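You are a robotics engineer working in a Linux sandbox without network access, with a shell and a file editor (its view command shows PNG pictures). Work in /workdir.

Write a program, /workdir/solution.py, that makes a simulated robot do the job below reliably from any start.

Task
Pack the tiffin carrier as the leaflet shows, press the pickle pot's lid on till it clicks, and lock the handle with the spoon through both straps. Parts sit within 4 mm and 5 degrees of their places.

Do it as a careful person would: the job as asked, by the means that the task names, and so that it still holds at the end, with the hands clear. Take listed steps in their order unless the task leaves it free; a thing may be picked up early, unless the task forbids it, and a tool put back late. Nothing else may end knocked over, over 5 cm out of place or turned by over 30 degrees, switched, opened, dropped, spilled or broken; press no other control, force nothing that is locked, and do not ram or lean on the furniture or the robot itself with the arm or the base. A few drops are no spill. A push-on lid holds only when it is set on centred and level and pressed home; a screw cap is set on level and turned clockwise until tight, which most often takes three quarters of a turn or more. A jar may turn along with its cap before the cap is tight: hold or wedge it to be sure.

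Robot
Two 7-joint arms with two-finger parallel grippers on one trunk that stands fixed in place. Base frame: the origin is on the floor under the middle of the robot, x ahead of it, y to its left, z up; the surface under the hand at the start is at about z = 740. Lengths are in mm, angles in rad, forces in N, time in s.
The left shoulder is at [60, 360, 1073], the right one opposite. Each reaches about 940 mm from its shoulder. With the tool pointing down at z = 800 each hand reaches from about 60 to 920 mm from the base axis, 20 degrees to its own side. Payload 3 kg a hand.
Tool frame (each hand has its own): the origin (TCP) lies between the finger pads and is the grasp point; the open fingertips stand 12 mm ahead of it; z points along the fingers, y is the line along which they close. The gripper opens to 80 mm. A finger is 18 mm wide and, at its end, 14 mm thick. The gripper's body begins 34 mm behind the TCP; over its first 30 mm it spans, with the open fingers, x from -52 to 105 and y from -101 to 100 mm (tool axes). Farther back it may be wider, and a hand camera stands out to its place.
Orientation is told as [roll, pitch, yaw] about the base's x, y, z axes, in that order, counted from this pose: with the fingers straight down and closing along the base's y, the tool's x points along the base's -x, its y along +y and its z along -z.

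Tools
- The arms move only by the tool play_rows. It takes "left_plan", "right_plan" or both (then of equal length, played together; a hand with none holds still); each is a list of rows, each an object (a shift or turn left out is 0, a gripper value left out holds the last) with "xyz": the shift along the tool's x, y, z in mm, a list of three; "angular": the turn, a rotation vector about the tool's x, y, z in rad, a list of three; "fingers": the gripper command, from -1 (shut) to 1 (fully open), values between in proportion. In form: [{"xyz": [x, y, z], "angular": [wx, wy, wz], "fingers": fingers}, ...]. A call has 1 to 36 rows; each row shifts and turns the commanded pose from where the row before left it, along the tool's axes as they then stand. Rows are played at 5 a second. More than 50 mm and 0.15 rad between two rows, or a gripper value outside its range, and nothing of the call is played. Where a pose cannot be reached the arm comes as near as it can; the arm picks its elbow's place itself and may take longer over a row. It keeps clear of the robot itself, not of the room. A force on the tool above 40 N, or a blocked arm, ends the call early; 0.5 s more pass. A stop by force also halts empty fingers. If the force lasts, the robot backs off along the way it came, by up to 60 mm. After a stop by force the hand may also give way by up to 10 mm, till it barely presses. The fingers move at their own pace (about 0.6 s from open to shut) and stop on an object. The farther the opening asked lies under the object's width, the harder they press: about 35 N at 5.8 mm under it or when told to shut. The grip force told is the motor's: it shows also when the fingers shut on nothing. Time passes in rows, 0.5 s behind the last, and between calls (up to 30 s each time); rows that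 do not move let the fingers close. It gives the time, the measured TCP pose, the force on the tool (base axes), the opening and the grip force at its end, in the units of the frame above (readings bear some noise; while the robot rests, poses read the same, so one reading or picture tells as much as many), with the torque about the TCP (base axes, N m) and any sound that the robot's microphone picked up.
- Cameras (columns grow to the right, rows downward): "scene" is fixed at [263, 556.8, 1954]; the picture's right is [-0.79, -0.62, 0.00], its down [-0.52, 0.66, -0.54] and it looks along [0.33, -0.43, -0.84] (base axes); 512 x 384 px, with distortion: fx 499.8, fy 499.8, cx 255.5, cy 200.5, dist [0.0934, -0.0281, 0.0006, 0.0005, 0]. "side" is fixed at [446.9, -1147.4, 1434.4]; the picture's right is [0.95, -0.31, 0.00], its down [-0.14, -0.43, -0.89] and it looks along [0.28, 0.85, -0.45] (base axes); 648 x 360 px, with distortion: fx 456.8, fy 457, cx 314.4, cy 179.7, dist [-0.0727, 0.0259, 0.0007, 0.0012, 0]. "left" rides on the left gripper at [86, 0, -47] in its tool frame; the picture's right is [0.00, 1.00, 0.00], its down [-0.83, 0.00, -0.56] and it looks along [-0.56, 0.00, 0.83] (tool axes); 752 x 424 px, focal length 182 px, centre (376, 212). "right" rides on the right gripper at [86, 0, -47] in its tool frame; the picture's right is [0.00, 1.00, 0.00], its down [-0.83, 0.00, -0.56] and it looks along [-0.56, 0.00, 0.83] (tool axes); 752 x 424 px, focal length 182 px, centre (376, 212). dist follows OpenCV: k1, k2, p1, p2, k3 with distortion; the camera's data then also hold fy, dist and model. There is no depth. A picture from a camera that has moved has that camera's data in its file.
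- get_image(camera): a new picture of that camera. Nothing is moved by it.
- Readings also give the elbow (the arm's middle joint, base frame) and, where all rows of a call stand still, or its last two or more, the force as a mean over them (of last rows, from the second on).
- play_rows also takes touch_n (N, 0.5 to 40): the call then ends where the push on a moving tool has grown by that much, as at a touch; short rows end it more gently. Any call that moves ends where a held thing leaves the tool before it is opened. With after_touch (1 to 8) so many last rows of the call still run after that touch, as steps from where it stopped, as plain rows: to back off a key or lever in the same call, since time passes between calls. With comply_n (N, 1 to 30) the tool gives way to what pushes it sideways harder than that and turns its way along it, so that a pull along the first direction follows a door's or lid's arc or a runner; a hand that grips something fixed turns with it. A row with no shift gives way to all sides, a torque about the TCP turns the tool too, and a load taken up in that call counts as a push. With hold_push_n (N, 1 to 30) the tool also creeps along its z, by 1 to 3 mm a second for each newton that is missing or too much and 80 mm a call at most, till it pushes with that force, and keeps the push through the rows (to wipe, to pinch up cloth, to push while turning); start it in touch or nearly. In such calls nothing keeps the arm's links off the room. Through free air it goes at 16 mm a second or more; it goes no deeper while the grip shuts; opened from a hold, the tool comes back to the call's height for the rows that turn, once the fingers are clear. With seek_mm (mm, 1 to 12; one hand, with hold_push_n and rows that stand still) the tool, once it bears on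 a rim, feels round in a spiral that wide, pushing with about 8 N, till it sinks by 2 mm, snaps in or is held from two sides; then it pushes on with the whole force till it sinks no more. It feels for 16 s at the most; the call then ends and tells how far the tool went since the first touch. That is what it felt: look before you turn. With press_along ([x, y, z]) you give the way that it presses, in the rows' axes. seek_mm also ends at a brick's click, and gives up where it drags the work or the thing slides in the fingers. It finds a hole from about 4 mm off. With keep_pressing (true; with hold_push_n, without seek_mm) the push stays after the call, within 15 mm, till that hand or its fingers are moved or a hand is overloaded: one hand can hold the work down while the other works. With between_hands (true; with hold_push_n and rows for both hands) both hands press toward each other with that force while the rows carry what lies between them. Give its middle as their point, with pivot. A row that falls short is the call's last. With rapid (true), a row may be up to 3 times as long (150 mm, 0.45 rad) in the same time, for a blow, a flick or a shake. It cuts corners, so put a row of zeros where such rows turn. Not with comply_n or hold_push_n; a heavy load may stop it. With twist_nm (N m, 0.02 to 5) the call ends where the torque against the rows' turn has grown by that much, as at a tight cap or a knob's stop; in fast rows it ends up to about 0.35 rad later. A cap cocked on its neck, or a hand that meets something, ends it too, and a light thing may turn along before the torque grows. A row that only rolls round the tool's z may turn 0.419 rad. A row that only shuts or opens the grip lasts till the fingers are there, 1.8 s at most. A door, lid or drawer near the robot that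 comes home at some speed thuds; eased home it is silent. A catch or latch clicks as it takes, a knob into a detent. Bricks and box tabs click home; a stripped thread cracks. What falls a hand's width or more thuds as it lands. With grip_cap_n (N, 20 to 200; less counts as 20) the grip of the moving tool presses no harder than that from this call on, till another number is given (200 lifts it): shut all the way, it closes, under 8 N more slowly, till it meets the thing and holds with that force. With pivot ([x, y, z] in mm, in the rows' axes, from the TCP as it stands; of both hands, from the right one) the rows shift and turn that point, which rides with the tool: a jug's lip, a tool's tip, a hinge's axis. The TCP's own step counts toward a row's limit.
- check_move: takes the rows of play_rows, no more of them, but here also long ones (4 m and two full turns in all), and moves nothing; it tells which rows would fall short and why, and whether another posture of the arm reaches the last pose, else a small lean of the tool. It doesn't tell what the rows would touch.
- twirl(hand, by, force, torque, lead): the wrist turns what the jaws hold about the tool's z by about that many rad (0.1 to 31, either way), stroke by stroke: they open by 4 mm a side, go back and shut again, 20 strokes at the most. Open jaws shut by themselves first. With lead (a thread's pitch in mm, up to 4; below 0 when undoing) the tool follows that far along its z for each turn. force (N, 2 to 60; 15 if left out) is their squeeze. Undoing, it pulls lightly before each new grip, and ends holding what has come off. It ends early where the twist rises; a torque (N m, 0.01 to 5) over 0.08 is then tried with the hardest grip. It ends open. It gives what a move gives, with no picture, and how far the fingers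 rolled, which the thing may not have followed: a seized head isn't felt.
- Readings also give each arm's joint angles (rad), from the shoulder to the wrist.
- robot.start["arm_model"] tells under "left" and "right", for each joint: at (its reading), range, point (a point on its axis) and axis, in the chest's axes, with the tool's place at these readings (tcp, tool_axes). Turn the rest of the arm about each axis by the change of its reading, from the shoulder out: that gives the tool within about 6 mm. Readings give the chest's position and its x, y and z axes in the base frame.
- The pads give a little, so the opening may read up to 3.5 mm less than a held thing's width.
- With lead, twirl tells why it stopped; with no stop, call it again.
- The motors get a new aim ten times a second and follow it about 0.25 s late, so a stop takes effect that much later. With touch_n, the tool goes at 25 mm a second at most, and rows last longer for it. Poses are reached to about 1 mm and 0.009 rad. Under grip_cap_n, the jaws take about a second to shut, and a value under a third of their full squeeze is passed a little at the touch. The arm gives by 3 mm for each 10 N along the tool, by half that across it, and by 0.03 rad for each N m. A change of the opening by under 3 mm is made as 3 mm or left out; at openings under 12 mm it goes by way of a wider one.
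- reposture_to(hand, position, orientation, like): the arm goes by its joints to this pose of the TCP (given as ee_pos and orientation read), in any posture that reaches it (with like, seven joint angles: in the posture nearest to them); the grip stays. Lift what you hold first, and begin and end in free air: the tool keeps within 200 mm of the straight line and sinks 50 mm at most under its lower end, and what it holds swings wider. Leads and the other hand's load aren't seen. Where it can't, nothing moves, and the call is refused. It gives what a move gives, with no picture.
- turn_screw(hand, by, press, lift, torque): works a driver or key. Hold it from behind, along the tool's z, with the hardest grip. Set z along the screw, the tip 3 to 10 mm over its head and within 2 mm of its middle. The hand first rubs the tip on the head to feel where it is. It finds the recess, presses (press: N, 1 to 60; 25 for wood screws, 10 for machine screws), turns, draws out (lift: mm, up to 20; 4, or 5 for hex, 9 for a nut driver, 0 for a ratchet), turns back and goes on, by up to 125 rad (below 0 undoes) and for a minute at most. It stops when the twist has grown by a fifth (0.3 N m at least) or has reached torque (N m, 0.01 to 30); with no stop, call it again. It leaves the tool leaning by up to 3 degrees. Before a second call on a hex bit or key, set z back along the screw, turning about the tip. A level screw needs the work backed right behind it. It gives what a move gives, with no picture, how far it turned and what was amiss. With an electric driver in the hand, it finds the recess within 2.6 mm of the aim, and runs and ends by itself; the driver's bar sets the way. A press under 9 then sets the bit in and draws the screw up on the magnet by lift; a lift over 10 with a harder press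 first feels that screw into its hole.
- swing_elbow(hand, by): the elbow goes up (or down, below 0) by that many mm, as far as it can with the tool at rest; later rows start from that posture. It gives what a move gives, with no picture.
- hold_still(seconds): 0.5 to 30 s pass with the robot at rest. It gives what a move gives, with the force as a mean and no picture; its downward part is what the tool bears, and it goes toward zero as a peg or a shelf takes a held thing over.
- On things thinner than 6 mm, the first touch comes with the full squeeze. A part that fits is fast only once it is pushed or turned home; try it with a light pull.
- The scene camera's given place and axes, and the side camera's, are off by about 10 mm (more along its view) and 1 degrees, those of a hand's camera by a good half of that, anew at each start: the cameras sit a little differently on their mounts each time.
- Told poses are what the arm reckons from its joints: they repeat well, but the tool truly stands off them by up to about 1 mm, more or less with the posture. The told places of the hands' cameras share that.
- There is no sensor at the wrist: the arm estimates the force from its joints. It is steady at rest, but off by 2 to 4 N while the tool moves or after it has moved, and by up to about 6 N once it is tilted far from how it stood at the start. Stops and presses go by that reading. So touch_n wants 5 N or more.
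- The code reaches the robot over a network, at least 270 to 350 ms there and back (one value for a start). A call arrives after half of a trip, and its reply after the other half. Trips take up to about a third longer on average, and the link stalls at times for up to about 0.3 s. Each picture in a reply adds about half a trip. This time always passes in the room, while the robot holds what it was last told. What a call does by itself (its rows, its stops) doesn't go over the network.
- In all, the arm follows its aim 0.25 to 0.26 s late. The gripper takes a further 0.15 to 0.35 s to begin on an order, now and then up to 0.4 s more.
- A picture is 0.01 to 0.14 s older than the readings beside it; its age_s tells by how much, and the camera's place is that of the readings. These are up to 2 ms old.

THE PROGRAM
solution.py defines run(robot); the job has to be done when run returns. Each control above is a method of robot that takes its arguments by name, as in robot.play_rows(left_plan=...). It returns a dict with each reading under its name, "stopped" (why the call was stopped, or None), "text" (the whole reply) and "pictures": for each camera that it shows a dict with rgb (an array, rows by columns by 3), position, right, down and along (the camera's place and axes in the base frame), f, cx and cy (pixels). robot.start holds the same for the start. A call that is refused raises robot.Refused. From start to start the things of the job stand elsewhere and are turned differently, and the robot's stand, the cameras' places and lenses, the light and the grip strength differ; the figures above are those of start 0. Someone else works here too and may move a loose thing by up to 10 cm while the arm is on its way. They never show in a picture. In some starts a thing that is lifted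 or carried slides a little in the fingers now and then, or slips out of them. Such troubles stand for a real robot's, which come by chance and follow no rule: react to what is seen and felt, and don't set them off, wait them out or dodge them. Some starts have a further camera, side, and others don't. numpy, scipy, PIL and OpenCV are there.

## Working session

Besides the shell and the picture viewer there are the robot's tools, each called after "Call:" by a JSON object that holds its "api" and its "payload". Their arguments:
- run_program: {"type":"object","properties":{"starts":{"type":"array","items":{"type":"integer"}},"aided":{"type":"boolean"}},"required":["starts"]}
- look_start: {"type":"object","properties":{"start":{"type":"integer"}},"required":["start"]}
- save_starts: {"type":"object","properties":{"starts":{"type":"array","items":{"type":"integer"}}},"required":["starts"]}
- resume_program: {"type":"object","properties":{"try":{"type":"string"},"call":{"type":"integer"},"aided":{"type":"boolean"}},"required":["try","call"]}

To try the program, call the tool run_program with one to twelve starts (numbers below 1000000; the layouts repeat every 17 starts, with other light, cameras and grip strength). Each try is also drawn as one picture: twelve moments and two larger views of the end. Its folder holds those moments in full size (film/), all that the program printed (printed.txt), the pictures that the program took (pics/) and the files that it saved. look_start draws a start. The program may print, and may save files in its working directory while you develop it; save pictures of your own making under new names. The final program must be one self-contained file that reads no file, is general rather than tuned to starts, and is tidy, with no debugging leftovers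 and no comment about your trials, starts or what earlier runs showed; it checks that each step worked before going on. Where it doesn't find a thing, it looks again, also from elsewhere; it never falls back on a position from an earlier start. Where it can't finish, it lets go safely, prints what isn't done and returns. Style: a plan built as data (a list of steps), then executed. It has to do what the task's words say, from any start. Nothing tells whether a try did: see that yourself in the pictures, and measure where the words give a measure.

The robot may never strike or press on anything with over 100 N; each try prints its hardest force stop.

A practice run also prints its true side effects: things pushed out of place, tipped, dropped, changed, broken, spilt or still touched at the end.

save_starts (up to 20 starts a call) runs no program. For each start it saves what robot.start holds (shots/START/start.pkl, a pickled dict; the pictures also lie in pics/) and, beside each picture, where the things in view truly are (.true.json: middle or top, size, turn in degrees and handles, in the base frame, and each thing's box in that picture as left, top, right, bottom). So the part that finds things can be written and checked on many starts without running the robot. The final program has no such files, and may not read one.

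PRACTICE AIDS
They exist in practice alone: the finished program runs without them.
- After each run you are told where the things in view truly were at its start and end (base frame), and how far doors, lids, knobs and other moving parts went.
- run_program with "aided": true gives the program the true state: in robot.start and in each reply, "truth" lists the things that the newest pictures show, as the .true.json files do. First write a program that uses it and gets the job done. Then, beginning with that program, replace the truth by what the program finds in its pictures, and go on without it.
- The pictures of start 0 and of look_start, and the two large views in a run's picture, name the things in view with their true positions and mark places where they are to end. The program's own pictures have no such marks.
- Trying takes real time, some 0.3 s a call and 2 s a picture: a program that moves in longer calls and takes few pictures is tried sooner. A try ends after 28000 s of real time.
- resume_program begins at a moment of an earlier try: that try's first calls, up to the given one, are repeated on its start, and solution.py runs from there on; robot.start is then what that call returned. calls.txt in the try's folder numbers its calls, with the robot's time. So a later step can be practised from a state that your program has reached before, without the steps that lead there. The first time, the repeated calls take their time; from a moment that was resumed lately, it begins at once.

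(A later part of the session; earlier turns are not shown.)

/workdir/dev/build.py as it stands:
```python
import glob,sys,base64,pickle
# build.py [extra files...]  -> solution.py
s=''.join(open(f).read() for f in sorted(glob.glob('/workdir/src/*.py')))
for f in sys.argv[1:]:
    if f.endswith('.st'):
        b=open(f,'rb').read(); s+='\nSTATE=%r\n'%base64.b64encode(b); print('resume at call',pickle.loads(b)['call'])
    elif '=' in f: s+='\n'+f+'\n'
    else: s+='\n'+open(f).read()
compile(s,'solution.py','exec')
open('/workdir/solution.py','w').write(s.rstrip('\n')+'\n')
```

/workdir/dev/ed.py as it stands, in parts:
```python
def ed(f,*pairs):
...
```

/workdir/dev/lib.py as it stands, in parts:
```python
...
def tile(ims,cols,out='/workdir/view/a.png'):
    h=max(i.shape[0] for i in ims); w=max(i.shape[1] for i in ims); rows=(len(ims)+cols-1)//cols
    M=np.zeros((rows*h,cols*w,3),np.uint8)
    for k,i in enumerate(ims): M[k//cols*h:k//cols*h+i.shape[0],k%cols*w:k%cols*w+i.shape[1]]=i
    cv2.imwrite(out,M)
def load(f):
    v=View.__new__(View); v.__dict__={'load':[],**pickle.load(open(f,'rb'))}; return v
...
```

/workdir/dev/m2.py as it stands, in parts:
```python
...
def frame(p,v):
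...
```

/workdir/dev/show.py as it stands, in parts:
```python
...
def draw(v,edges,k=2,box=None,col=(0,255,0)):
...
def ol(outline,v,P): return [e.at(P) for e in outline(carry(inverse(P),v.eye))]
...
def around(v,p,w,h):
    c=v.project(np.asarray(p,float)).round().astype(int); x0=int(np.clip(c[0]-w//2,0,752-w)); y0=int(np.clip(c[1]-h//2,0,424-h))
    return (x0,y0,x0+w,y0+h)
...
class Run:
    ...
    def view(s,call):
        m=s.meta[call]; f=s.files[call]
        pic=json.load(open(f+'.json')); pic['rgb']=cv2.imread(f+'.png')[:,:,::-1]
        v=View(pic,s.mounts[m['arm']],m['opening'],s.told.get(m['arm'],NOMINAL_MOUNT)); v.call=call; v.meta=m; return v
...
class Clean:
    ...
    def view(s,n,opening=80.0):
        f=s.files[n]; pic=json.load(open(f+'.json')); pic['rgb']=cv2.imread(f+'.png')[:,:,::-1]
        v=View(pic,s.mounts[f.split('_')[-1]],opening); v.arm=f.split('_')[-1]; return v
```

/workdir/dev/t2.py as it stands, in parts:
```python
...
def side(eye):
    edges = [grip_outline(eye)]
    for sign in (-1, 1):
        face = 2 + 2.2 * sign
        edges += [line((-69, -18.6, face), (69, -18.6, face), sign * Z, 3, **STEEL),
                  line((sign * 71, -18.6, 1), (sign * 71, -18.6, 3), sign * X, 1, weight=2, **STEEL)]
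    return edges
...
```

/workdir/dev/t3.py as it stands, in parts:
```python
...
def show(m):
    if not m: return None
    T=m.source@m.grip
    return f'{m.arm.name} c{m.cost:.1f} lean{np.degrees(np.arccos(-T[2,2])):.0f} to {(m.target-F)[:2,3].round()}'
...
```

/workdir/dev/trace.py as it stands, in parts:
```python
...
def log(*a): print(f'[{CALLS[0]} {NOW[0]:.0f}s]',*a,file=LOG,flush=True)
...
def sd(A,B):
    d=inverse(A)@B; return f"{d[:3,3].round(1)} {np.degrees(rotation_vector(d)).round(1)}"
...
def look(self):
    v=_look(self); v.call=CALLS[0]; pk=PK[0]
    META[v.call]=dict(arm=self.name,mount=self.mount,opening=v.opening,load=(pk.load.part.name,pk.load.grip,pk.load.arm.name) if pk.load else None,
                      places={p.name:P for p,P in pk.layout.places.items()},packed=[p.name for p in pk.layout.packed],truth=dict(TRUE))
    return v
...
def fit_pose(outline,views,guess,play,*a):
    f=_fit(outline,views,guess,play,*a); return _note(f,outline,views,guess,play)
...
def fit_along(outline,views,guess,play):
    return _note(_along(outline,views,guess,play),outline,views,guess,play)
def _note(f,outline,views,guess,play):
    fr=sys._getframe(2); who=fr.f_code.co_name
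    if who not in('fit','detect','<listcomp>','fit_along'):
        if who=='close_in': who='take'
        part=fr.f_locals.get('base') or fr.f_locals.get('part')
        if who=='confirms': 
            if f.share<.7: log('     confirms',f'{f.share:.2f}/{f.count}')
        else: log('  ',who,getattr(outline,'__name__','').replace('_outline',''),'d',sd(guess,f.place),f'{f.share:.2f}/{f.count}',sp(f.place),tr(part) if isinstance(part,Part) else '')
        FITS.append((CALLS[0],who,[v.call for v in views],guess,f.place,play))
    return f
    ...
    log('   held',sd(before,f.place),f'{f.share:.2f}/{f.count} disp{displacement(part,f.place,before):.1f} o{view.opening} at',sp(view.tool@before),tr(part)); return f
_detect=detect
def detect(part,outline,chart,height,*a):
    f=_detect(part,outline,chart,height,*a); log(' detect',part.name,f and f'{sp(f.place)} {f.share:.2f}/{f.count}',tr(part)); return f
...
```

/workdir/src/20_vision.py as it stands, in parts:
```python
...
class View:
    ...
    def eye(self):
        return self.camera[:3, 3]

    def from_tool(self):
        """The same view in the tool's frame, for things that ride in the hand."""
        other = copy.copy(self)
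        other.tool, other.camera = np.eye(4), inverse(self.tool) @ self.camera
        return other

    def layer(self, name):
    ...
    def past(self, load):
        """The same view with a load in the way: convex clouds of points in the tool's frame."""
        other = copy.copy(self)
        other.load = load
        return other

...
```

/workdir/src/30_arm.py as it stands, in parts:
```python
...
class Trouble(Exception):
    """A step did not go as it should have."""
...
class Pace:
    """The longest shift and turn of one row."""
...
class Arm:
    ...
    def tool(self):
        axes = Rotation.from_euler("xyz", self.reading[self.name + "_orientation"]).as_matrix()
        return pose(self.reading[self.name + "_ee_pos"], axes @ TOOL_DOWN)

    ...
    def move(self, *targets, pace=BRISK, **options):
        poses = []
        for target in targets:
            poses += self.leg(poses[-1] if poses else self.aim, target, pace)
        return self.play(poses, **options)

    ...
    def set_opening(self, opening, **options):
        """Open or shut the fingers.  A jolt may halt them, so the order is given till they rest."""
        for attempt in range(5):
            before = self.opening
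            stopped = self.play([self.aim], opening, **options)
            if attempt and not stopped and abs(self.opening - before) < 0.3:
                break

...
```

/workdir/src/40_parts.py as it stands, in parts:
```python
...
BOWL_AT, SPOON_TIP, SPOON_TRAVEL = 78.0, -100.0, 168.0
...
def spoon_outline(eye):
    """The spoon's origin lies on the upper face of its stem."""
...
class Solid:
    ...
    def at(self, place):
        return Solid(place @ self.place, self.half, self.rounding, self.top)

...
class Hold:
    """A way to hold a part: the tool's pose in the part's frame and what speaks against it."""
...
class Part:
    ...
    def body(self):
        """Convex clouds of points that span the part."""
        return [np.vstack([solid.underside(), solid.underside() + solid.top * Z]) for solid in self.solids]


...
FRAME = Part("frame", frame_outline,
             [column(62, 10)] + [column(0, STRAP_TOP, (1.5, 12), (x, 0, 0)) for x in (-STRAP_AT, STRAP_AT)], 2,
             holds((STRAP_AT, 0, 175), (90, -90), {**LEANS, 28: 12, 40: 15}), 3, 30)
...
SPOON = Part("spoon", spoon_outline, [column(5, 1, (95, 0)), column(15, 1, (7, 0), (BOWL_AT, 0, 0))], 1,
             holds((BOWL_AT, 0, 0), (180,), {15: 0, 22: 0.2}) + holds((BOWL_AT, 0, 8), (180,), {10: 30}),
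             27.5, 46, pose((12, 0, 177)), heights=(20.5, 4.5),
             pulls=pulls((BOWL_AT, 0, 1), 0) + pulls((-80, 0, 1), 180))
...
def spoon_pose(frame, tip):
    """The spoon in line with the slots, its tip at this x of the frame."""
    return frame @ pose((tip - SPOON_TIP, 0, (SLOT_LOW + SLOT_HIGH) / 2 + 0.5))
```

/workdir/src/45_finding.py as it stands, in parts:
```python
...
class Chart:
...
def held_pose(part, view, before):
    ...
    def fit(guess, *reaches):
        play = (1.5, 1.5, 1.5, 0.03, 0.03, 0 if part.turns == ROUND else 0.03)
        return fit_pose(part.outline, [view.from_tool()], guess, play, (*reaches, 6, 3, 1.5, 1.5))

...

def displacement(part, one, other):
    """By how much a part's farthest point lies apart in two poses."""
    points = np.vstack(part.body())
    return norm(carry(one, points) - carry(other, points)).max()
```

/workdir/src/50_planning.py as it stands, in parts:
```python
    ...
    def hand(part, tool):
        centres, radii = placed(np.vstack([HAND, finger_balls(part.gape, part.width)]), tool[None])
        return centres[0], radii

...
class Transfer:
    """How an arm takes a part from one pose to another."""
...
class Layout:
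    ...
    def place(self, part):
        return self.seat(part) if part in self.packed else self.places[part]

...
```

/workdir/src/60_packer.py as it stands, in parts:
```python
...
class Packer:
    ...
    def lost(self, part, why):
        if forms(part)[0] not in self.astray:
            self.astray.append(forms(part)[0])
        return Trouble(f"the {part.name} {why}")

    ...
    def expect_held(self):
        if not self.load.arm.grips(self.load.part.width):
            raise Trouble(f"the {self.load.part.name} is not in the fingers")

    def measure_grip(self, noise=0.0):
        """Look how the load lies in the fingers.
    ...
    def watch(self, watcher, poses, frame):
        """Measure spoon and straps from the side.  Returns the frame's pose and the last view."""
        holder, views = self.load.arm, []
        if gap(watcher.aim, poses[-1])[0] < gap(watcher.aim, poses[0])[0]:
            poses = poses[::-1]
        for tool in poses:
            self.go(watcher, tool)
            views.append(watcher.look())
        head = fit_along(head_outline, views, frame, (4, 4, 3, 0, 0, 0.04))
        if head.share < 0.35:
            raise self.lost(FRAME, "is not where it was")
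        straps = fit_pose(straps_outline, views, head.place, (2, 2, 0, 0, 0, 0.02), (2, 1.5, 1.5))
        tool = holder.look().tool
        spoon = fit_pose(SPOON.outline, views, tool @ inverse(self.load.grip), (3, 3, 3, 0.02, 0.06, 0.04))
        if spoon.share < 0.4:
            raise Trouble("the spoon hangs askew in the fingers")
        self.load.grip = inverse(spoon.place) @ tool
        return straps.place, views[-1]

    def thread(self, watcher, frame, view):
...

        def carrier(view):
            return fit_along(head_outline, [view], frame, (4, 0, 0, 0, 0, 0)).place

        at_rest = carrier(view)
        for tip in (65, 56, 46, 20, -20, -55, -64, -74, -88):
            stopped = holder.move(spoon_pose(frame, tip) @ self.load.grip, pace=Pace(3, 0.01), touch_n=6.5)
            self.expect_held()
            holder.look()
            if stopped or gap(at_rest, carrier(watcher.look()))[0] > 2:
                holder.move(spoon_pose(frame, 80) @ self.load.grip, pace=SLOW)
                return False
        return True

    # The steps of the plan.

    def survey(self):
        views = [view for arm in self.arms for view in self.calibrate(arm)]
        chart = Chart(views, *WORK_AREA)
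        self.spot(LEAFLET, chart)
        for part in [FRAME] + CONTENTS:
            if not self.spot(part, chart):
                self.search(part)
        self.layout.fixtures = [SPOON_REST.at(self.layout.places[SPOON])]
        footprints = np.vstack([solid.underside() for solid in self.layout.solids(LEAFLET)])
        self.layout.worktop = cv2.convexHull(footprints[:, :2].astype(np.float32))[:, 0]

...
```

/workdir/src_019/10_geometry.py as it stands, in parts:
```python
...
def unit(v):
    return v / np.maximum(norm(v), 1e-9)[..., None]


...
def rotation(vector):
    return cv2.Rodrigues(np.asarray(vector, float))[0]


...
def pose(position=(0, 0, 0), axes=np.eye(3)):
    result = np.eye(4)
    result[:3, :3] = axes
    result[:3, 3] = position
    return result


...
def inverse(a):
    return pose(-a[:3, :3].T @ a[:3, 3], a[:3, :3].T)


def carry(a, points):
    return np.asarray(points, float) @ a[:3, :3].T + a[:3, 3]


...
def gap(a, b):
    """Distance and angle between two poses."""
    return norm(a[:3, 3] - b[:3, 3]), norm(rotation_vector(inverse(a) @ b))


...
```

```bash
cd /workdir && cat dev/ed.py && cat > /tmp/e.py <<'EOF'
exec(open('dev/ed.py').read())
ed('20',
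'''    def from_tool(self):
        """The same view in the tool's frame, for things that ride in the hand."""
        other = copy.copy(self)
        other.tool, other.camera = np.eye(4), inverse(self.tool) @ self.camera
        return other
''','''    def moved(self, change):
        """The same view, with the poses of tool and camera told in another frame."""
        other = copy.copy(self)
        other.tool, other.camera = change @ self.tool, change @ self.camera
        return other
''')
ed('45','[view.from_tool()]','[view.moved(inverse(view.tool))]')
ed('45','''def displacement(part, one, other):''','''def held_spoon(side_views, behind, frame, guess):
    """The fit of the held spoon, from the side and from the holding hand behind it.

    The two arms reckon their poses a little differently, so the view from behind is first matched to the straps.
    """
    straps = fit_pose(straps_outline, [behind], frame, (0, 3, 3, 0, 0, 0), (3, 2, 1.5))
    views = side_views + [behind.past([]).moved(frame @ inverse(straps.place))] * (straps.share > 0.5)
    play = (3, 3, 3, 0.02, 0.06, 0.04)
    starts = (guess, fit_pose(spoon_outline, side_views, guess, play).place)
    return max((fit_pose(spoon_outline, views, start, play) for start in starts), key=lambda fit: fit.share)


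def displacement(part, one, other):''')
ed('60',
'''        """Measure spoon and straps from the side.  Returns the frame's pose and the last view."""
        holder, views = self.load.arm, []
''','''        """Measure straps and spoon.  Returns the frame's pose and the watcher's last view."""
        views = []
''',
'''        tool = holder.look().tool
        spoon = fit_pose(SPOON.outline, views, tool @ inverse(self.load.grip), (3, 3, 3, 0.02, 0.06, 0.04))
        if spoon.share < 0.4:
            raise Trouble("the spoon hangs askew in the fingers")
        self.load.grip = inverse(spoon.place) @ tool
''','''        behind = self.measure_grip()[0]
        spoon = held_spoon(views, behind, straps.place, behind.tool @ inverse(self.load.grip))
        if spoon.share < 0.4:
            raise Trouble("the spoon hangs askew in the fingers")
        self.load.grip = inverse(spoon.place) @ behind.tool
''',
('''        def carrier(view):''','''    # The steps of the plan.'''),
'''        def carrier(view):
            return (inverse(frame) @ fit_along(head_outline, [view], frame, (4, 0, 0, 0, 0, 0)).place)[0, 3]

        def slide_to(tip):
            """Returns whether the hand has met something, and how far the carrier has come toward it."""
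            stopped = holder.move(spoon_pose(frame, tip) @ self.load.grip, pace=Pace(3, 0.01), touch_n=6.5)
            self.expect_held()
            holder.look()
            return stopped, carrier(watcher.look()) - at_rest

        at_rest = carrier(view)
        for tip in (65, 56, 46, 20, -20, -55, -64, -74, -88):
            stopped, moved = slide_to(tip)
            if stopped or abs(moved) > 2:
                break
        else:
            return True
        for back in [*range(tip + 15, 80, 15), 80]:
            if slide_to(back)[1] > 8:
                holder.set_opening(SPOON.gape)
                self.lost(FRAME, "has come along")
                raise Trouble("the spoon sticks in the straps")
        return False

''')
EOF
python3 /tmp/e.py && grep -n "from_tool" -r src dev/*.py | head; sed -n '/def thread/,/The steps of the plan/p' src/60_packer.py
```

```text
def ed(f,*pairs):
    f=f if f.startswith(('dev/','/')) else __import__('glob').glob(f'/workdir/src/{f}*')[0]; s=open(f).read()
    for a,b in zip(pairs[::2],pairs[1::2]):
        if isinstance(a,tuple):
            i=s.index(a[0]); j=s.index(a[1],i+1) if a[1] else len(s); s=s[:i]+b+s[j:]
        else:
            assert s.count(a)==1,(s.count(a),a); s=s.replace(a,b)
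    open(f,'w').write(s)
dev/clean_031.py:143:    def from_tool(self):
dev/clean_031.py:1071:        return fit_pose(part.outline, [view.from_tool()], guess, play, (*reaches, 6, 3, 1.5, 1.5))
dev/clean_039.py:143:    def from_tool(self):
dev/clean_039.py:1098:        return fit_pose(part.outline, [view.from_tool()], guess, play, (*reaches, 6, 3, 1.5, 1.5))
dev/clean_041.py:143:    def from_tool(self):
dev/clean_041.py:1099:        return fit_pose(part.outline, [view.from_tool()], guess, play, (*reaches, 6, 3, 1.5, 1.5))
dev/clean_048.py:143:    def from_tool(self):
dev/clean_048.py:1111:        return fit_pose(part.outline, [view.from_tool()], guess, play, (*reaches, 6, 3, 1.5, 1.5))
dev/clean_051.py:143:    def from_tool(self):
dev/clean_051.py:1119:        return fit_pose(part.outline, [view.from_tool()], guess, play, (*reaches, 6, 3, 1.5, 1.5))
    def thread(self, watcher, frame, view):
        """Push the spoon through both slots, as long as the carrier stands still.  Returns whether it is through."""
        holder = self.load.arm

        def carrier(view):
            return (inverse(frame) @ fit_along(head_outline, [view], frame, (4, 0, 0, 0, 0, 0)).place)[0, 3]

        def slide_to(tip):
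            """Returns whether the hand has met something, and how far the carrier has come toward it."""
            stopped = holder.move(spoon_pose(frame, tip) @ self.load.grip, pace=Pace(3, 0.01), touch_n=6.5)
            self.expect_held()
            holder.look()
            return stopped, carrier(watcher.look()) - at_rest

        at_rest = carrier(view)
        for tip in (65, 56, 46, 20, -20, -55, -64, -74, -88):
            stopped, moved = slide_to(tip)
            if stopped or abs(moved) > 2:
                break
        else:
            return True
        for back in [*range(tip + 15, 80, 15), 80]:
            if slide_to(back)[1] > 8:
                holder.set_opening(SPOON.gape)
                self.lost(FRAME, "has come along")
                raise Trouble("the spoon sticks in the straps")
        return False

    # The steps of the plan.
```

```bash
cd /workdir && cat > /tmp/e.py <<'EOF'
exec(open('dev/ed.py').read())
ed('60',
'''        for back in [*range(tip + 15, 80, 15), 80]:
            if slide_to(back)[1] > 8:
                holder.set_opening(SPOON.gape)
                self.lost(FRAME, "has come along")
                raise Trouble("the spoon sticks in the straps")
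''','''        depth = gap(holder.aim, spoon_pose(frame, 80) @ self.load.grip)[0]
        for tip in np.arange(80, 80 - depth, -18)[::-1]:
            if slide_to(tip)[1] > 8:
                holder.set_opening(SPOON.gape)
                raise self.lost(FRAME, "sticks to the spoon")
''')
EOF
python3 /tmp/e.py && cat > dev/y2.py <<'EOF'
exec(open('/workdir/dev/show.py').read())
import glob, multiprocessing as mp
cv2.setNumThreads(1)
def job(d):
    out=[]
    try: r=Run(d.split('/')[-2])
    except Exception as e: return out
    if r.dir!=d.rsplit('/',1)[0]: return out
    for n,f in enumerate(r.fits):
        if f[1]=='watch' and len(f[5])==6 and f[5][3]>0:
            try:
                views=[r.view(c) for c in f[2]]; own=r.view(f[0])
            except Exception as e: continue
            if own.meta['arm']==views[0].meta['arm']: continue
            g=f[3]; F=r.fits[n-1][4]
            held=inverse(own.meta['load'][1])
            past=own.past([carry(held,c) for c in SPOON.body()])
            J=held_spoon(views,past,F,g)
            s=fit_pose(straps_outline,[past],F,(0,3,3,0,0,0),(3,2,1.5))
            bowl=carry(inverse(F@inverse(s.place)@own.tool)@J.place,(78,0,0))
            def pts(P): return carry(inverse(F),carry(P,[(-100,0,0),(78,0,0)]))[:,1:].ravel()-(0,178.2,0,178.2)
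            out.append((r.dir.split('/')[-1],f[0],len(views),J.share,s.share,bowl,pts(f[4]),pts(J.place)))
    return out
ds=[d for d in sorted(glob.glob('/workdir/runs/*/meta.pk')) if int(d.split('/')[-2][:3])>=25]
with mp.Pool(2) as p: res=sum(p.map(job,ds),[])
y=np.array([x[5][1] for x in res]); print('bowl y rms',np.sqrt(np.mean(y**2)),np.abs(y).max(),'low straps',sum(x[4]<.5 for x in res),'min share',min(x[3] for x in res))
for x in res:
    if abs(x[5][1])>1.5 or x[4]<.5 or x[3]<.5: print(*x[:3],np.round(x[3:5],2),*[a.round(1) for a in x[5:]])
EOF
python3 dev/y2.py
```

```text
bowl y rms 2.0577889544064796 10.966805149282662 low straps 2 min share 0.46382978723404256
027_start34 381 2 [0.57 0.84] [ 1.2  1.7 -0.6] [ 1.3 -0.4 -4.  -0.2] [ 0.8 -0.2 -5.2  0.1]
027_start34 387 2 [0.62 0.8 ] [ 1.2  2.3 -0.6] [ 0.7 -0.9  0.2 -0.3] [-0.6 -0.3 -1.7  0.4]
033_start55 404 3 [0.74 0.73] [-3.   3.   0.2] [-1.4  1.1 -2.9  1.1] [-1.3  1.1 -3.1  1.2]
033_start55 412 3 [0.75 0.81] [-2.   1.6  1.2] [ 0.3 -0.6  1.2 -0. ] [ 0.6 -0.7  1.5 -0.2]
034_start56 392 2 [0.65 0.24] [-4.4  2.1 -2.2] [ -8.6   2.5 -20.3   2.3] [ -8.5   2.5 -20.2   2.3]
034_start56 398 2 [0.69 0.12] [-3.6  0.7 -0.1] [-0.7 -1.3 -2.3 -0.1] [-0.6 -1.3 -2.3 -0.1]
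037_start63 347 3 [0.7  0.78] [-1.6  2.2  2.2] [ 0.8 -1.   0.2  0.5] [ 1.1 -1.1 -0.1  0.6]
037_start63 355 3 [0.71 0.77] [-2.2  1.7  3. ] [ 0.5 -0.6  0.4 -0.1] [ 0.6 -0.6  0.1 -0. ]
037_start65 415 2 [0.48 0.76] [ 0.5 -0.   9. ] [ 0.2 -6.  -2.2 -1.5] [-1.3 -5.7 -2.3 -1.2]
037_start65 427 2 [0.49 0.82] [-0.2  0.5  9.4] [-1.7  0.9  1.1 -0.7] [-2.3  1.2 -2.2  0.8]
037_start68 348 2 [0.57 0.74] [ 0.5 -4.6  2.6] [ 0.6  0.9 -0.1  0. ] [-0.2  1.2  2.3 -0.8]
037_start68 354 2 [0.57 0.77] [ 1.1 -2.8  2.5] [ 0.4 -1.3  0.8 -0.2] [ 0.2 -1.2  1.7 -0.5]
037_start73 369 2 [0.62 0.81] [-5.8 -3.7  6.3] [-2.1 -0.  -1.2 -0.3] [-3.1  0.5 -2.7  0.4]
037_start73 375 2 [0.6 0.8] [-3.9 -4.5  6.1] [ 0.7  0.3  1.8 -0.7] [-1.4  1.2  0.2 -0.3]
047_start500028 409 3 [0.66 0.77] [-4.4  1.8  1.5] [ 0.3  0.3 -1.3  0.9] [-0.9  1.1 -2.7  2. ]
054_start0 457 2 [0.61 0.77] [-0.4 -1.8 10.2] [ 1.3 -4.5  3.2 -2.6] [ 0.7 -4.4  5.4 -2.9]
054_start0 475 2 [0.61 0.73] [-1.5 -2.1 10.7] [ 0.6 -1.4 -1.9 -0. ] [ 0.2 -1.3  0.1 -0.4]
054_start10 498 2 [0.54 0.84] [ 0.6 -6.7 17. ] [-2.1  0.9  1.   0.4] [-3.8  1.7 -0.6 -0.3]
054_start10 525 2 [0.48 0.89] [ 1.8 -8.1 16.7] [ 5.1 -0.3 15.1 -1.3] [ 3.6  0.1 13.7 -1. ]
054_start10 531 2 [0.52 0.91] [ 1.5 -5.9 17.2] [ 0.2  0.1 -0.9  0.1] [-0.4  0.4 -3.1  0.5]
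054_start10 586 2 [0.5  0.85] [ 1.2 -4.2 16.6] [ 1.3  0.1  0.8 -0.7] [ 0.4  0.8 -2.5 -0.4]
054_start10 613 2 [0.54 0.89] [  3.9 -10.4  16.9] [11.6 -6.4 17.3 -1.2] [13.5 -7.1 18.1 -1.3]
054_start10 619 2 [0.53 0.83] [  6.1 -10.7  15.8] [0.1 0.8 0.9 0.2] [0.4 0.6 0.8 0.3]
054_start10 625 2 [0.53 0.74] [  8.4 -11.   16. ] [ 2.8 -1.4  1.7 -0.5] [ 2.5 -1.2  0.3 -0.5]
054_start10 695 2 [0.49 0.91] [-0.1 -4.2 16.9] [ 1.1 -0.6  1.7 -0.9] [ 0.6  0.2 -1.4 -0.6]
054_start10 710 2 [0.46 0.93] [ 0.8 -4.1 17.2] [-0.1  0.7 -0.2 -0.9] [ 0.5  0.5 -3.7 -0.5]
054_start10 725 2 [0.5  0.91] [ 0.6 -3.7 17.1] [-0.8  0.5 -1.6  1. ] [-0.1  0.6 -5.   1.3]
054_start10 740 2 [0.47 0.9 ] [ 1.1 -4.1 16.4] [0.3 1.1 1.  0.1] [ 0.7  1.  -3.   0.6]
054_start10 798 2 [0.49 0.89] [ 1.3 -3.4 17. ] [ 0.1 -0.2  1.2 -1.2] [ 0.2  0.4 -2.4 -0.7]
054_start10 813 2 [0.47 0.87] [ 1.4 -4.  16.7] [-0.5  1.4  3.4  0.4] [ 0.1  1.4 -0.4  0.5]
054_start10 819 2 [0.46 0.94] [ 0.5 -4.  16.5] [ 1.3 -1.3  0.6 -0.7] [ 1.5 -0.9 -3.5  0. ]
```

```bash
cd /workdir && cat > /tmp/e.py <<'EOF'
exec(open('dev/ed.py').read())
ed('45',('def held_spoon','def displacement'),'''def held_spoon(side_views, behind, frame, load):
    """The fit of the held spoon, from the side and from the holding hand behind it.

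    The two arms reckon their poses a little differently, so the view from behind is first matched to the straps.
    The side views show the tip well; the bowl is most likely where it was gripped.
    """
    play = (3, 3, 3, 0.02, 0.06, 0.04)
    seen = fit_pose(spoon_outline, side_views, behind.tool @ inverse(load.grip), play)
    straps = fit_pose(straps_outline, [behind], frame, (0, 3, 3, 0, 0, 0), (3, 2, 1.5))
    if straps.share < 0.5:
        return seen
    behind = behind.past([]).moved(frame @ inverse(straps.place))
    bowl = behind.tool @ inverse(load.hold.grip) @ pose(BOWL_AT * X)
    stem = unit(carry(inverse(bowl) @ seen.place, SPOON_TIP * X))
    starts = seen.place, bowl @ pose(axes=rotation(np.cross(stem, X))) @ pose(-BOWL_AT * X)
    fits = [fit_pose(spoon_outline, side_views + [behind], start, play) for start in starts]
    return max(fits, key=lambda fit: fit.share)


''')
ed('60','behind.tool @ inverse(self.load.grip))\n        if spoon','self.load)\n        if spoon')
ed('dev/y2.py','J=held_spoon(views,past,F,g)','''first=min((m for c,m in r.meta.items() if c<=f[0] and m['load'] and m['load'][0]=='spoon' and any(np.allclose(m['load'][1],h.grip) for h in SPOON.holds)),key=lambda m:-[c for c in r.meta if r.meta[c] is m][0],default=None)
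            if first is None: continue
            J=held_spoon(views,past,F,Transfer(SPOON,None,Hold(first['load'][1]),inverse(g)@own.tool,None,None,0))''',
"print('bowl y rms'","print(len(res),'bowl y rms'")
EOF
python3 /tmp/e.py && python3 dev/y2.py
```

```text
176 bowl y rms 0.8185712615159573 4.681721446335338 low straps 2 min share 0.45154185022026433
027_start34 381 2 [0.59 0.84] [ 1.1  1.7 -0.5] [ 1.3 -0.4 -4.  -0.2] [ 1.2 -0.4 -5.2  0. ]
027_start34 387 2 [0.62 0.8 ] [ 1.3  2.3 -0.6] [ 0.7 -0.9  0.2 -0.3] [-0.5 -0.3 -1.7  0.4]
033_start55 404 3 [0.74 0.73] [-3.   3.   0.2] [-1.4  1.1 -2.9  1.1] [-1.3  1.1 -3.1  1.2]
033_start55 412 3 [0.75 0.81] [-2.   1.6  1.2] [ 0.3 -0.6  1.2 -0. ] [ 0.6 -0.7  1.5 -0.2]
034_start56 392 2 [0.65 0.24] [-4.5  2.2 -2.2] [ -8.6   2.5 -20.3   2.3] [ -8.6   2.5 -20.3   2.3]
034_start56 398 2 [0.69 0.12] [-3.7  0.8 -0. ] [-0.7 -1.3 -2.3 -0.1] [-0.7 -1.3 -2.3 -0.1]
037_start63 347 3 [0.7  0.78] [-1.5  2.2  2.2] [ 0.8 -1.   0.2  0.5] [ 1.1 -1.1 -0.1  0.6]
037_start63 355 3 [0.71 0.77] [-2.2  1.7  3. ] [ 0.5 -0.6  0.4 -0.1] [ 0.6 -0.6  0.1 -0. ]
037_start65 415 2 [0.45 0.76] [ 0.5 -0.1  9. ] [ 0.2 -6.  -2.2 -1.5] [-0.9 -5.8 -2.2 -1.2]
037_start65 427 2 [0.49 0.82] [0.  0.6 9.2] [-1.7  0.9  1.1 -0.7] [-2.3  1.2 -2.3  0.9]
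037_start68 342 2 [0.55 0.76] [-0.4 -4.7  4. ] [ 1.1 -1.7 -0.3 -1. ] [-0.2 -1.   3.3 -2.7]
037_start68 348 2 [0.57 0.74] [ 0.5 -4.6  2.6] [ 0.6  0.9 -0.1  0. ] [-0.2  1.2  2.3 -0.8]
037_start68 354 2 [0.57 0.77] [ 1.  -2.8  2.6] [ 0.4 -1.3  0.8 -0.2] [ 0.1 -1.1  1.7 -0.5]
047_start500028 409 3 [0.66 0.77] [-4.4  1.8  1.5] [ 0.3  0.3 -1.3  0.9] [-0.9  1.1 -2.7  2. ]
054_start0 475 2 [0.61 0.73] [-1.5 -2.1 10.7] [ 0.6 -1.4 -1.9 -0. ] [ 0.2 -1.3  0.1 -0.4]
```

```bash
cd /workdir && cat > dev/y1.py <<'EOF'
exec(open('/workdir/dev/show.py').read())
ims=[]
for name,call in (('037_start68',342),('033_start55',404),('027_start34',387),('054_start0',475),('037_start63',347),('054_start10',819)):
    r=Run(name)
    n,f=[(n,f) for n,f in enumerate(r.fits) if f[1]=='watch' and len(f[5])==6 and f[5][3]>0 and f[0]==call][0]
    views=[r.view(c) for c in f[2]]; own=r.view(f[0]); g=f[3]; F=r.fits[n-1][4]
    held=inverse(own.meta['load'][1]); past=own.past([carry(held,c) for c in SPOON.body()])
    first=[m for c,m in sorted(r.meta.items()) if c<=f[0] and m['load'] and m['load'][0]=='spoon' and any(np.allclose(m['load'][1],h.grip) for h in SPOON.holds)][-1]
    P=held_spoon(views,past,F,Transfer(SPOON,None,Hold(first['load'][1]),inverse(g)@own.tool,None,None,0)).place
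    s=fit_pose(straps_outline,[past],F,(0,3,3,0,0,0),(3,2,1.5)); v=own.moved(F@inverse(s.place))
    box=around(v,carry(P,(20,0,0)),200,170)
    ims.append(draw(v,ol(spoon_outline,v,P)+ol(straps_outline,v,F),3,box)); print(own.opening)
tile(ims,3)
EOF
python3 dev/y1.py
```

```text
27.4
27.2
27.0
27.1
27.3
27.1
```

View /workdir/view/a.png

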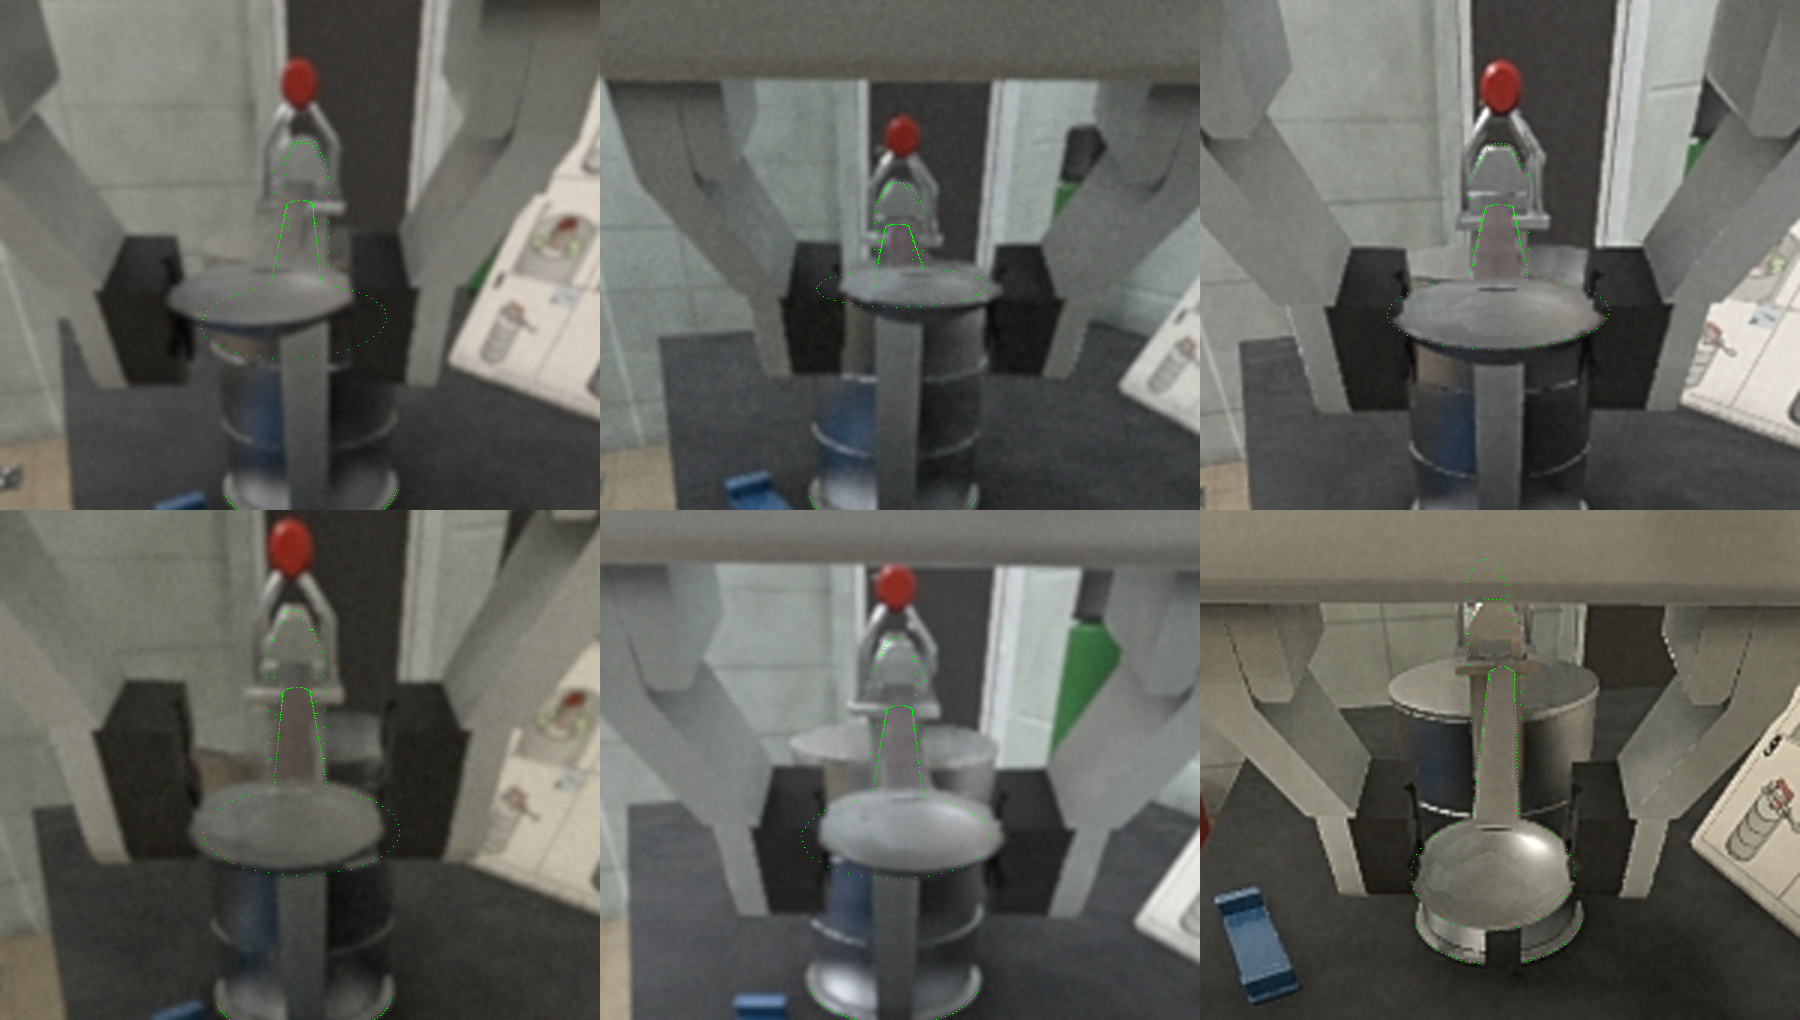

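```bash
cd /workdir && cat > dev/y2.py <<'EOF'
exec(open('/workdir/dev/show.py').read())
import glob, multiprocessing as mp
cv2.setNumThreads(1)
def job(d):
    out=[]
    try: r=Run(d.split('/')[-2])
    except Exception as e: return out
    if r.dir!=d.rsplit('/',1)[0]: return out
    for n,f in enumerate(r.fits):
        if f[1]=='watch' and len(f[5])==6 and f[5][3]>0:
            try:
                views=[r.view(c) for c in f[2]]; own=r.view(f[0])
            except Exception as e: continue
            if own.meta['arm']==views[0].meta['arm']: continue
            g=f[3]; F=r.fits[n-1][4]
            held=inverse(own.meta['load'][1])
            past=own.past([carry(held,c) for c in SPOON.body()])
            c0,first=[(c,m) for c,m in sorted(r.meta.items()) if c<=f[0] and m['load'] and m['load'][0]=='spoon' and any(np.allclose(m['load'][1],h.grip) for h in SPOON.holds)][-1]
            s=fit_pose(straps_outline,[past],F,(0,3,3,0,0,0),(3,2,1.5))
            if s.share<.5: continue
            b=own.moved(F@inverse(s.place))
            seen=fit_pose(spoon_outline,views,g,(3,3,3,.02,.06,.04))
            bowl=b.tool@inverse(first['load'][1])@pose(BOWL_AT*X)
            stem=unit(carry(inverse(bowl)@seen.place,SPOON_TIP*X)); start=bowl@pose(axes=rotation(np.cross(stem,X)))
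            def about(eye): return [e.at(pose(-BOWL_AT*X)) for e in spoon_outline(eye+BOWL_AT*X)]
            def anyway(eye):
                es=about(eye)
                return [replace(e,contrast=0,layer='colour') for e in es[1:]]+es[:1] if eye[0]>30 and abs(eye[1])<30 else es
            def allany(eye):
                es=about(eye); return [replace(e,contrast=0,layer='colour') for e in es[1:]]+es[:1]
            play=(3,0,3,.02,.06,.04); back=pose(-BOWL_AT*X)
            V=[seen.place@pose(BOWL_AT*X),start]+[fit_pose(o,vs,start,play,rs).place for o,vs,rs in ((about,views,(4,2,1.5)),(about,views+[b],(4,2,1.5)),(anyway,views+[b],(4,2,1.5)),(allany,views+[b],(4,2,1.5)),(allany,views,(4,2,1.5)))]
            out.append((r.dir.split('/')[-1],c0,f[0],len(views),np.array([carry(inverse(b.tool@inverse(first['load'][1]))@P@back,[(-100,0,0),(78,0,0)]).ravel()-(-100,0,0,78,0,0) for P in V])))
    return out
ds=[d for d in sorted(glob.glob('/workdir/runs/*/meta.pk')) if int(d.split('/')[-2][:3])>=25]
with mp.Pool(2) as p: res=sum(p.map(job,ds),[])
names='watcher start side joint joint-any all-any side-any'.split()
for nv in (2,3):
    sel=[x for x in res if x[3]==nv]
    D=np.array([b[4]-a[4] for a,b in zip(sel,sel[1:]) if a[:2]==b[:2]]); A=np.array([x[4] for x in sel])
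    print('views',nv,len(sel),len(D))
    for k,n in enumerate(names):
        print(f'{n:10s} repeat median',np.median(np.abs(D[:,k]),0).round(2),'p90',np.percentile(np.abs(D[:,k]),90,axis=0).round(1),' vs joint-any: mean',(A[:,k]-A[:,4]).mean(0)[[1,2,5]].round(2),'sd',(A[:,k]-A[:,4]).std(0)[[1,2,5]].round(2),' tip y in hand sd',A[:,k,1].std().round(2))
EOF
python3 dev/y2.py
```

```text
views 2 115 81
watcher    repeat median [0.84 0.54 0.44 0.83 0.74 0.42] p90 [1.9 1.8 1.2 1.9 2.1 0.9]  vs joint-any: mean [ 0.93 -0.27 -1.72] sd [1.37 0.83 2.4 ]  tip y in hand sd 1.55
start      repeat median [0.01 0.54 0.42 0.   0.   0.  ] p90 [0.  1.8 1.2 0.  0.  0. ]  vs joint-any: mean [ 0.94 -0.24  0.78] sd [1.36 0.83 0.98]  tip y in hand sd 1.55
side       repeat median [0.67 0.91 0.46 0.68 0.01 0.28] p90 [1.6 2.5 1.2 1.6 0.  0.6]  vs joint-any: mean [ 1.38 -0.53 -0.43] sd [1.4  0.65 0.57]  tip y in hand sd 1.52
joint      repeat median [0.59 0.31 0.41 0.59 0.01 0.22] p90 [1.6 1.5 1.1 1.6 0.  0.5]  vs joint-any: mean [ 0.02 -0.01  0.01] sd [0.59 0.3  0.05]  tip y in hand sd 1.3
joint-any  repeat median [0.53 0.28 0.41 0.54 0.01 0.21] p90 [1.5 1.2 1.1 1.5 0.  0.5]  vs joint-any: mean [0. 0. 0.] sd [0. 0. 0.]  tip y in hand sd 1.44
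all-any    repeat median [0.65 0.27 0.51 0.64 0.01 0.19] p90 [1.7 1.4 1.3 1.7 0.  0.5]  vs joint-any: mean [ 0.18 -0.35  0.06] sd [0.65 0.66 0.15]  tip y in hand sd 1.67
side-any   repeat median [0.91 1.39 0.67 0.91 0.01 0.33] p90 [2.  3.4 2.2 2.  0.  0.6]  vs joint-any: mean [ 2.35 -1.4  -0.44] sd [1.67 1.13 0.57]  tip y in hand sd 1.95
views 3 59 34
watcher    repeat median [0.37 0.36 0.37 0.37 0.25 0.27] p90 [0.9 0.8 0.9 1.  0.8 0.6]  vs joint-any: mean [ 0.29 -0.06 -0.13] sd [0.53 0.35 0.54]  tip y in hand sd 0.88
start      repeat median [0.   0.36 0.37 0.   0.   0.  ] p90 [0.  0.8 0.9 0.  0.  0. ]  vs joint-any: mean [ 0.29 -0.06 -0.06] sd [0.53 0.35 0.99]  tip y in hand sd 0.87
side       repeat median [0.35 0.45 0.39 0.34 0.   0.2 ] p90 [1.  1.1 0.9 1.  0.  0.5]  vs joint-any: mean [ 0.28 -0.1  -0.18] sd [0.52 0.28 0.54]  tip y in hand sd 0.96
joint      repeat median [0.26 0.2  0.33 0.26 0.   0.11] p90 [0.9 1.1 1.1 0.9 0.  0.5]  vs joint-any: mean [-0.06  0.04  0.01] sd [0.48 0.24 0.05]  tip y in hand sd 0.94
joint-any  repeat median [0.31 0.28 0.49 0.31 0.   0.1 ] p90 [0.8 1.2 1.1 0.8 0.  0.4]  vs joint-any: mean [0. 0. 0.] sd [0. 0. 0.]  tip y in hand sd 0.8
all-any    repeat median [0.32 0.2  0.39 0.31 0.   0.09] p90 [0.9 1.1 0.9 0.9 0.  0.3]  vs joint-any: mean [ 0.16 -0.3   0.03] sd [0.26 0.26 0.14]  tip y in hand sd 0.81
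side-any   repeat median [0.37 0.42 0.37 0.37 0.   0.18] p90 [0.8 1.3 1.1 0.8 0.  0.5]  vs joint-any: mean [ 0.89 -0.72 -0.21] sd [0.7  0.52 0.47]  tip y in hand sd 1.05
```

```bash
cd /workdir && cat > /tmp/e.py <<'EOF'
exec(open('dev/ed.py').read())
ed('45',('def held_spoon','def displacement'),'''def held_spoon(side_views, behind, frame, load):
    """The fit of the held spoon, from the side and from the holding hand behind it.

    The two arms reckon their poses a little differently, so the view from behind is first matched to the straps.
    The bowl lies midway between the fingers, and the stem may have swung about it.
    """
    def outline(eye):
        return [edges.at(pose(-BOWL_AT * X)) for edges in spoon_outline(eye + BOWL_AT * X)]

    seen = fit_pose(spoon_outline, side_views, behind.tool @ inverse(load.grip), (3, 3, 3, 0.02, 0.06, 0.04))
    straps = fit_pose(straps_outline, [behind], frame, (0, 3, 3, 0, 0, 0), (3, 2, 1.5))
    behind = behind.past([]).moved(frame @ inverse(straps.place) if straps.share > 0.5 else np.eye(4))
    gripped = behind.tool @ inverse(load.hold.grip)
    tip, bowl = carry(inverse(gripped) @ seen.place, [SPOON_TIP * X, BOWL_AT * X])
    starts = [gripped @ pose(at, rotation(np.cross(X, unit(at - tip)))) for at in (BOWL_AT * X, bowl * (1, 0, 1))]
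    best = max((fit_pose(outline, side_views + [behind], start, (3, 0, 3, 0.02, 0.06, 0.04), (4, 2, 1.5))
                for start in starts), key=lambda fit: fit.share)
    return replace(best, place=best.place @ pose(-BOWL_AT * X))


''')
for f in ('dev/trace.py','dev/trace_quiet.py'):
    ed(f,"_detect=detect\n","""_hs=held_spoon
def held_spoon(views,behind,frame,load):
    f=_hs(views,behind,frame,load); g=behind.tool@inverse(load.grip)
    log('   held_spoon d',sd(g,f.place),f'{f.share:.2f}/{f.count}','tip,bowl in frame',(carry(inverse(frame)@f.place,[(-100,0,0),(78,0,0)])-(0,0,178.2)).ravel().round(1)); return f
_detect=detect
""","'<listcomp>',","'<listcomp>','<genexpr>',")
EOF
python3 /tmp/e.py; cat dev/pre_clean.py; grep -n "state_" runs/054_start10/log.txt | head -3; python3 - <<'EOF'
import pickle
for n in (9,10): print(pickle.load(open(f'/workdir/runs/054_start10/state_{n}.st','rb'))['call'])
EOF
sed -n 440,462p runs/054_start10/calls.txt | cut -c1-120
```

```text
PRE='''
for a in pk.arms:
    a.mount=a.told_mount=NOMINAL_MOUNT; a.aim=a.tool; a.sounds='snap' if 'pot lid' in PACKED else ''
pk.layout=Layout(TABLE)
for a in pk.arms:
    a.play([a.aim],80); pk.rise(a,300,25)
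vs=[v for a in pk.arms for v in pk.calibrate(a)]
pk.spot(LEAFLET,Chart(vs,*WORK_AREA))
for n,p in NAMES.items():
    if n in TRUE and p is not LEAFLET:
        t=TRUE[n]; pk.layout=pk.layout.moved(p,upright((*t['centre'][:2],740+p.heights[0]),rad(t['yaw'])))
t=TRUE['spoon rest']; pk.layout.fixtures=[SPOON_REST.at(upright((*t['centre'][:2],760.5),rad(t['yaw'])))]
pk.layout.worktop=np.array(WORKTOP,np.float32)
pk.layout.packed=tuple(BYNAME[n] for n in PACKED)
pk.astray=[BYNAME[ASTRAY]]; pk.setbacks=1
pk.recover()
'''
WORKTOP=[(560,-480),(860,-480),(860,480),(560,480)]
373
432
440 803.3 s get_image
441 805.5 s play_rows
442 806.5 s play_rows
443 808.2 s play_rows
444 808.6 s get_image
445 811.8 s play_rows
446 813.3 s play_rows
447 814.8 s play_rows
448 815.1 s get_image
449 816.4 s play_rows
450 817.6 s play_rows
451 818.7 s play_rows
452 819.8 s play_rows
453 822.3 s play_rows
454 823.7 s play_rows
455 827.0 s play_rows
456 827.3 s get_image
457 830.2 s play_rows
458 830.6 s get_image
459 834.7 s play_rows
460 835.1 s get_image
461 838.9 s play_rows
462 841.4 s play_rows
```

```bash
cd /workdir && python3 dev/build.py dev/trace.py runs/054_start10/state_10.st AT=448 'PRE="pk.astray=[SPOON]; pk.layout=pk.layout.moved(SPOON,upright((727,-118,740))); pk.arms[1].set_opening(46); pk.recover()"'
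```

```text
resume at call 432
```

Call:
{"api": "resume_program", "payload": {"try": "054_start10", "call": 448, "aided": true}}

```text
start 10: the program ran to its end; ended at 924 s after 76 calls; force stops 0; side effects: none; picture: runs/055_start10/film.png
truly, at the start (base frame, mm): tiffin frame middle [756.0, 14.0, 837.0], turned 147.0 degrees; chicken rice tin middle [676.0, 271.0, 766.0], turned 82.0 degrees; curry tin middle [807.0, -190.0, 766.0], turned 98.0 degrees; salad tin middle [838.0, 246.0, 766.0], turned -13.0 degrees; pickle pot middle [695.0, 158.0, 754.0], turned -98.0 degrees; tiffin lid middle [639.0, -206.0, 754.0], turned 158.0 degrees; tiffin handle middle [679.0, -446.0, 765.0], turned 130.0 degrees; tiffin spoon middle [599.0, 66.0, 759.0], turned -70.0 degrees; pickle pot lid middle [819.0, 363.0, 746.0], turned 119.0 degrees; spoon rest middle [599.0, 66.0, 749.0], turned -70.0 degrees
truly, at the end (base frame, mm): tiffin frame middle [781.0, 74.0, 837.0], turned 91.0 degrees; chicken rice tin middle [781.0, 74.0, 770.0], turned 7.0 degrees; curry tin middle [781.0, 73.0, 816.0], turned 179.0 degrees; salad tin middle [782.0, 73.0, 862.0], turned -42.0 degrees; pickle pot middle [782.0, 74.0, 860.0], turned -133.0 degrees; tiffin lid middle [781.0, 74.0, 896.0], turned -120.0 degrees; tiffin handle middle [781.0, 74.0, 935.0], turned 91.0 degrees; tiffin spoon middle [782.0, 62.0, 915.0], turned -89.0 degrees; pickle pot lid middle [782.0, 74.0, 872.0], turned 84.0 degrees
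done
```

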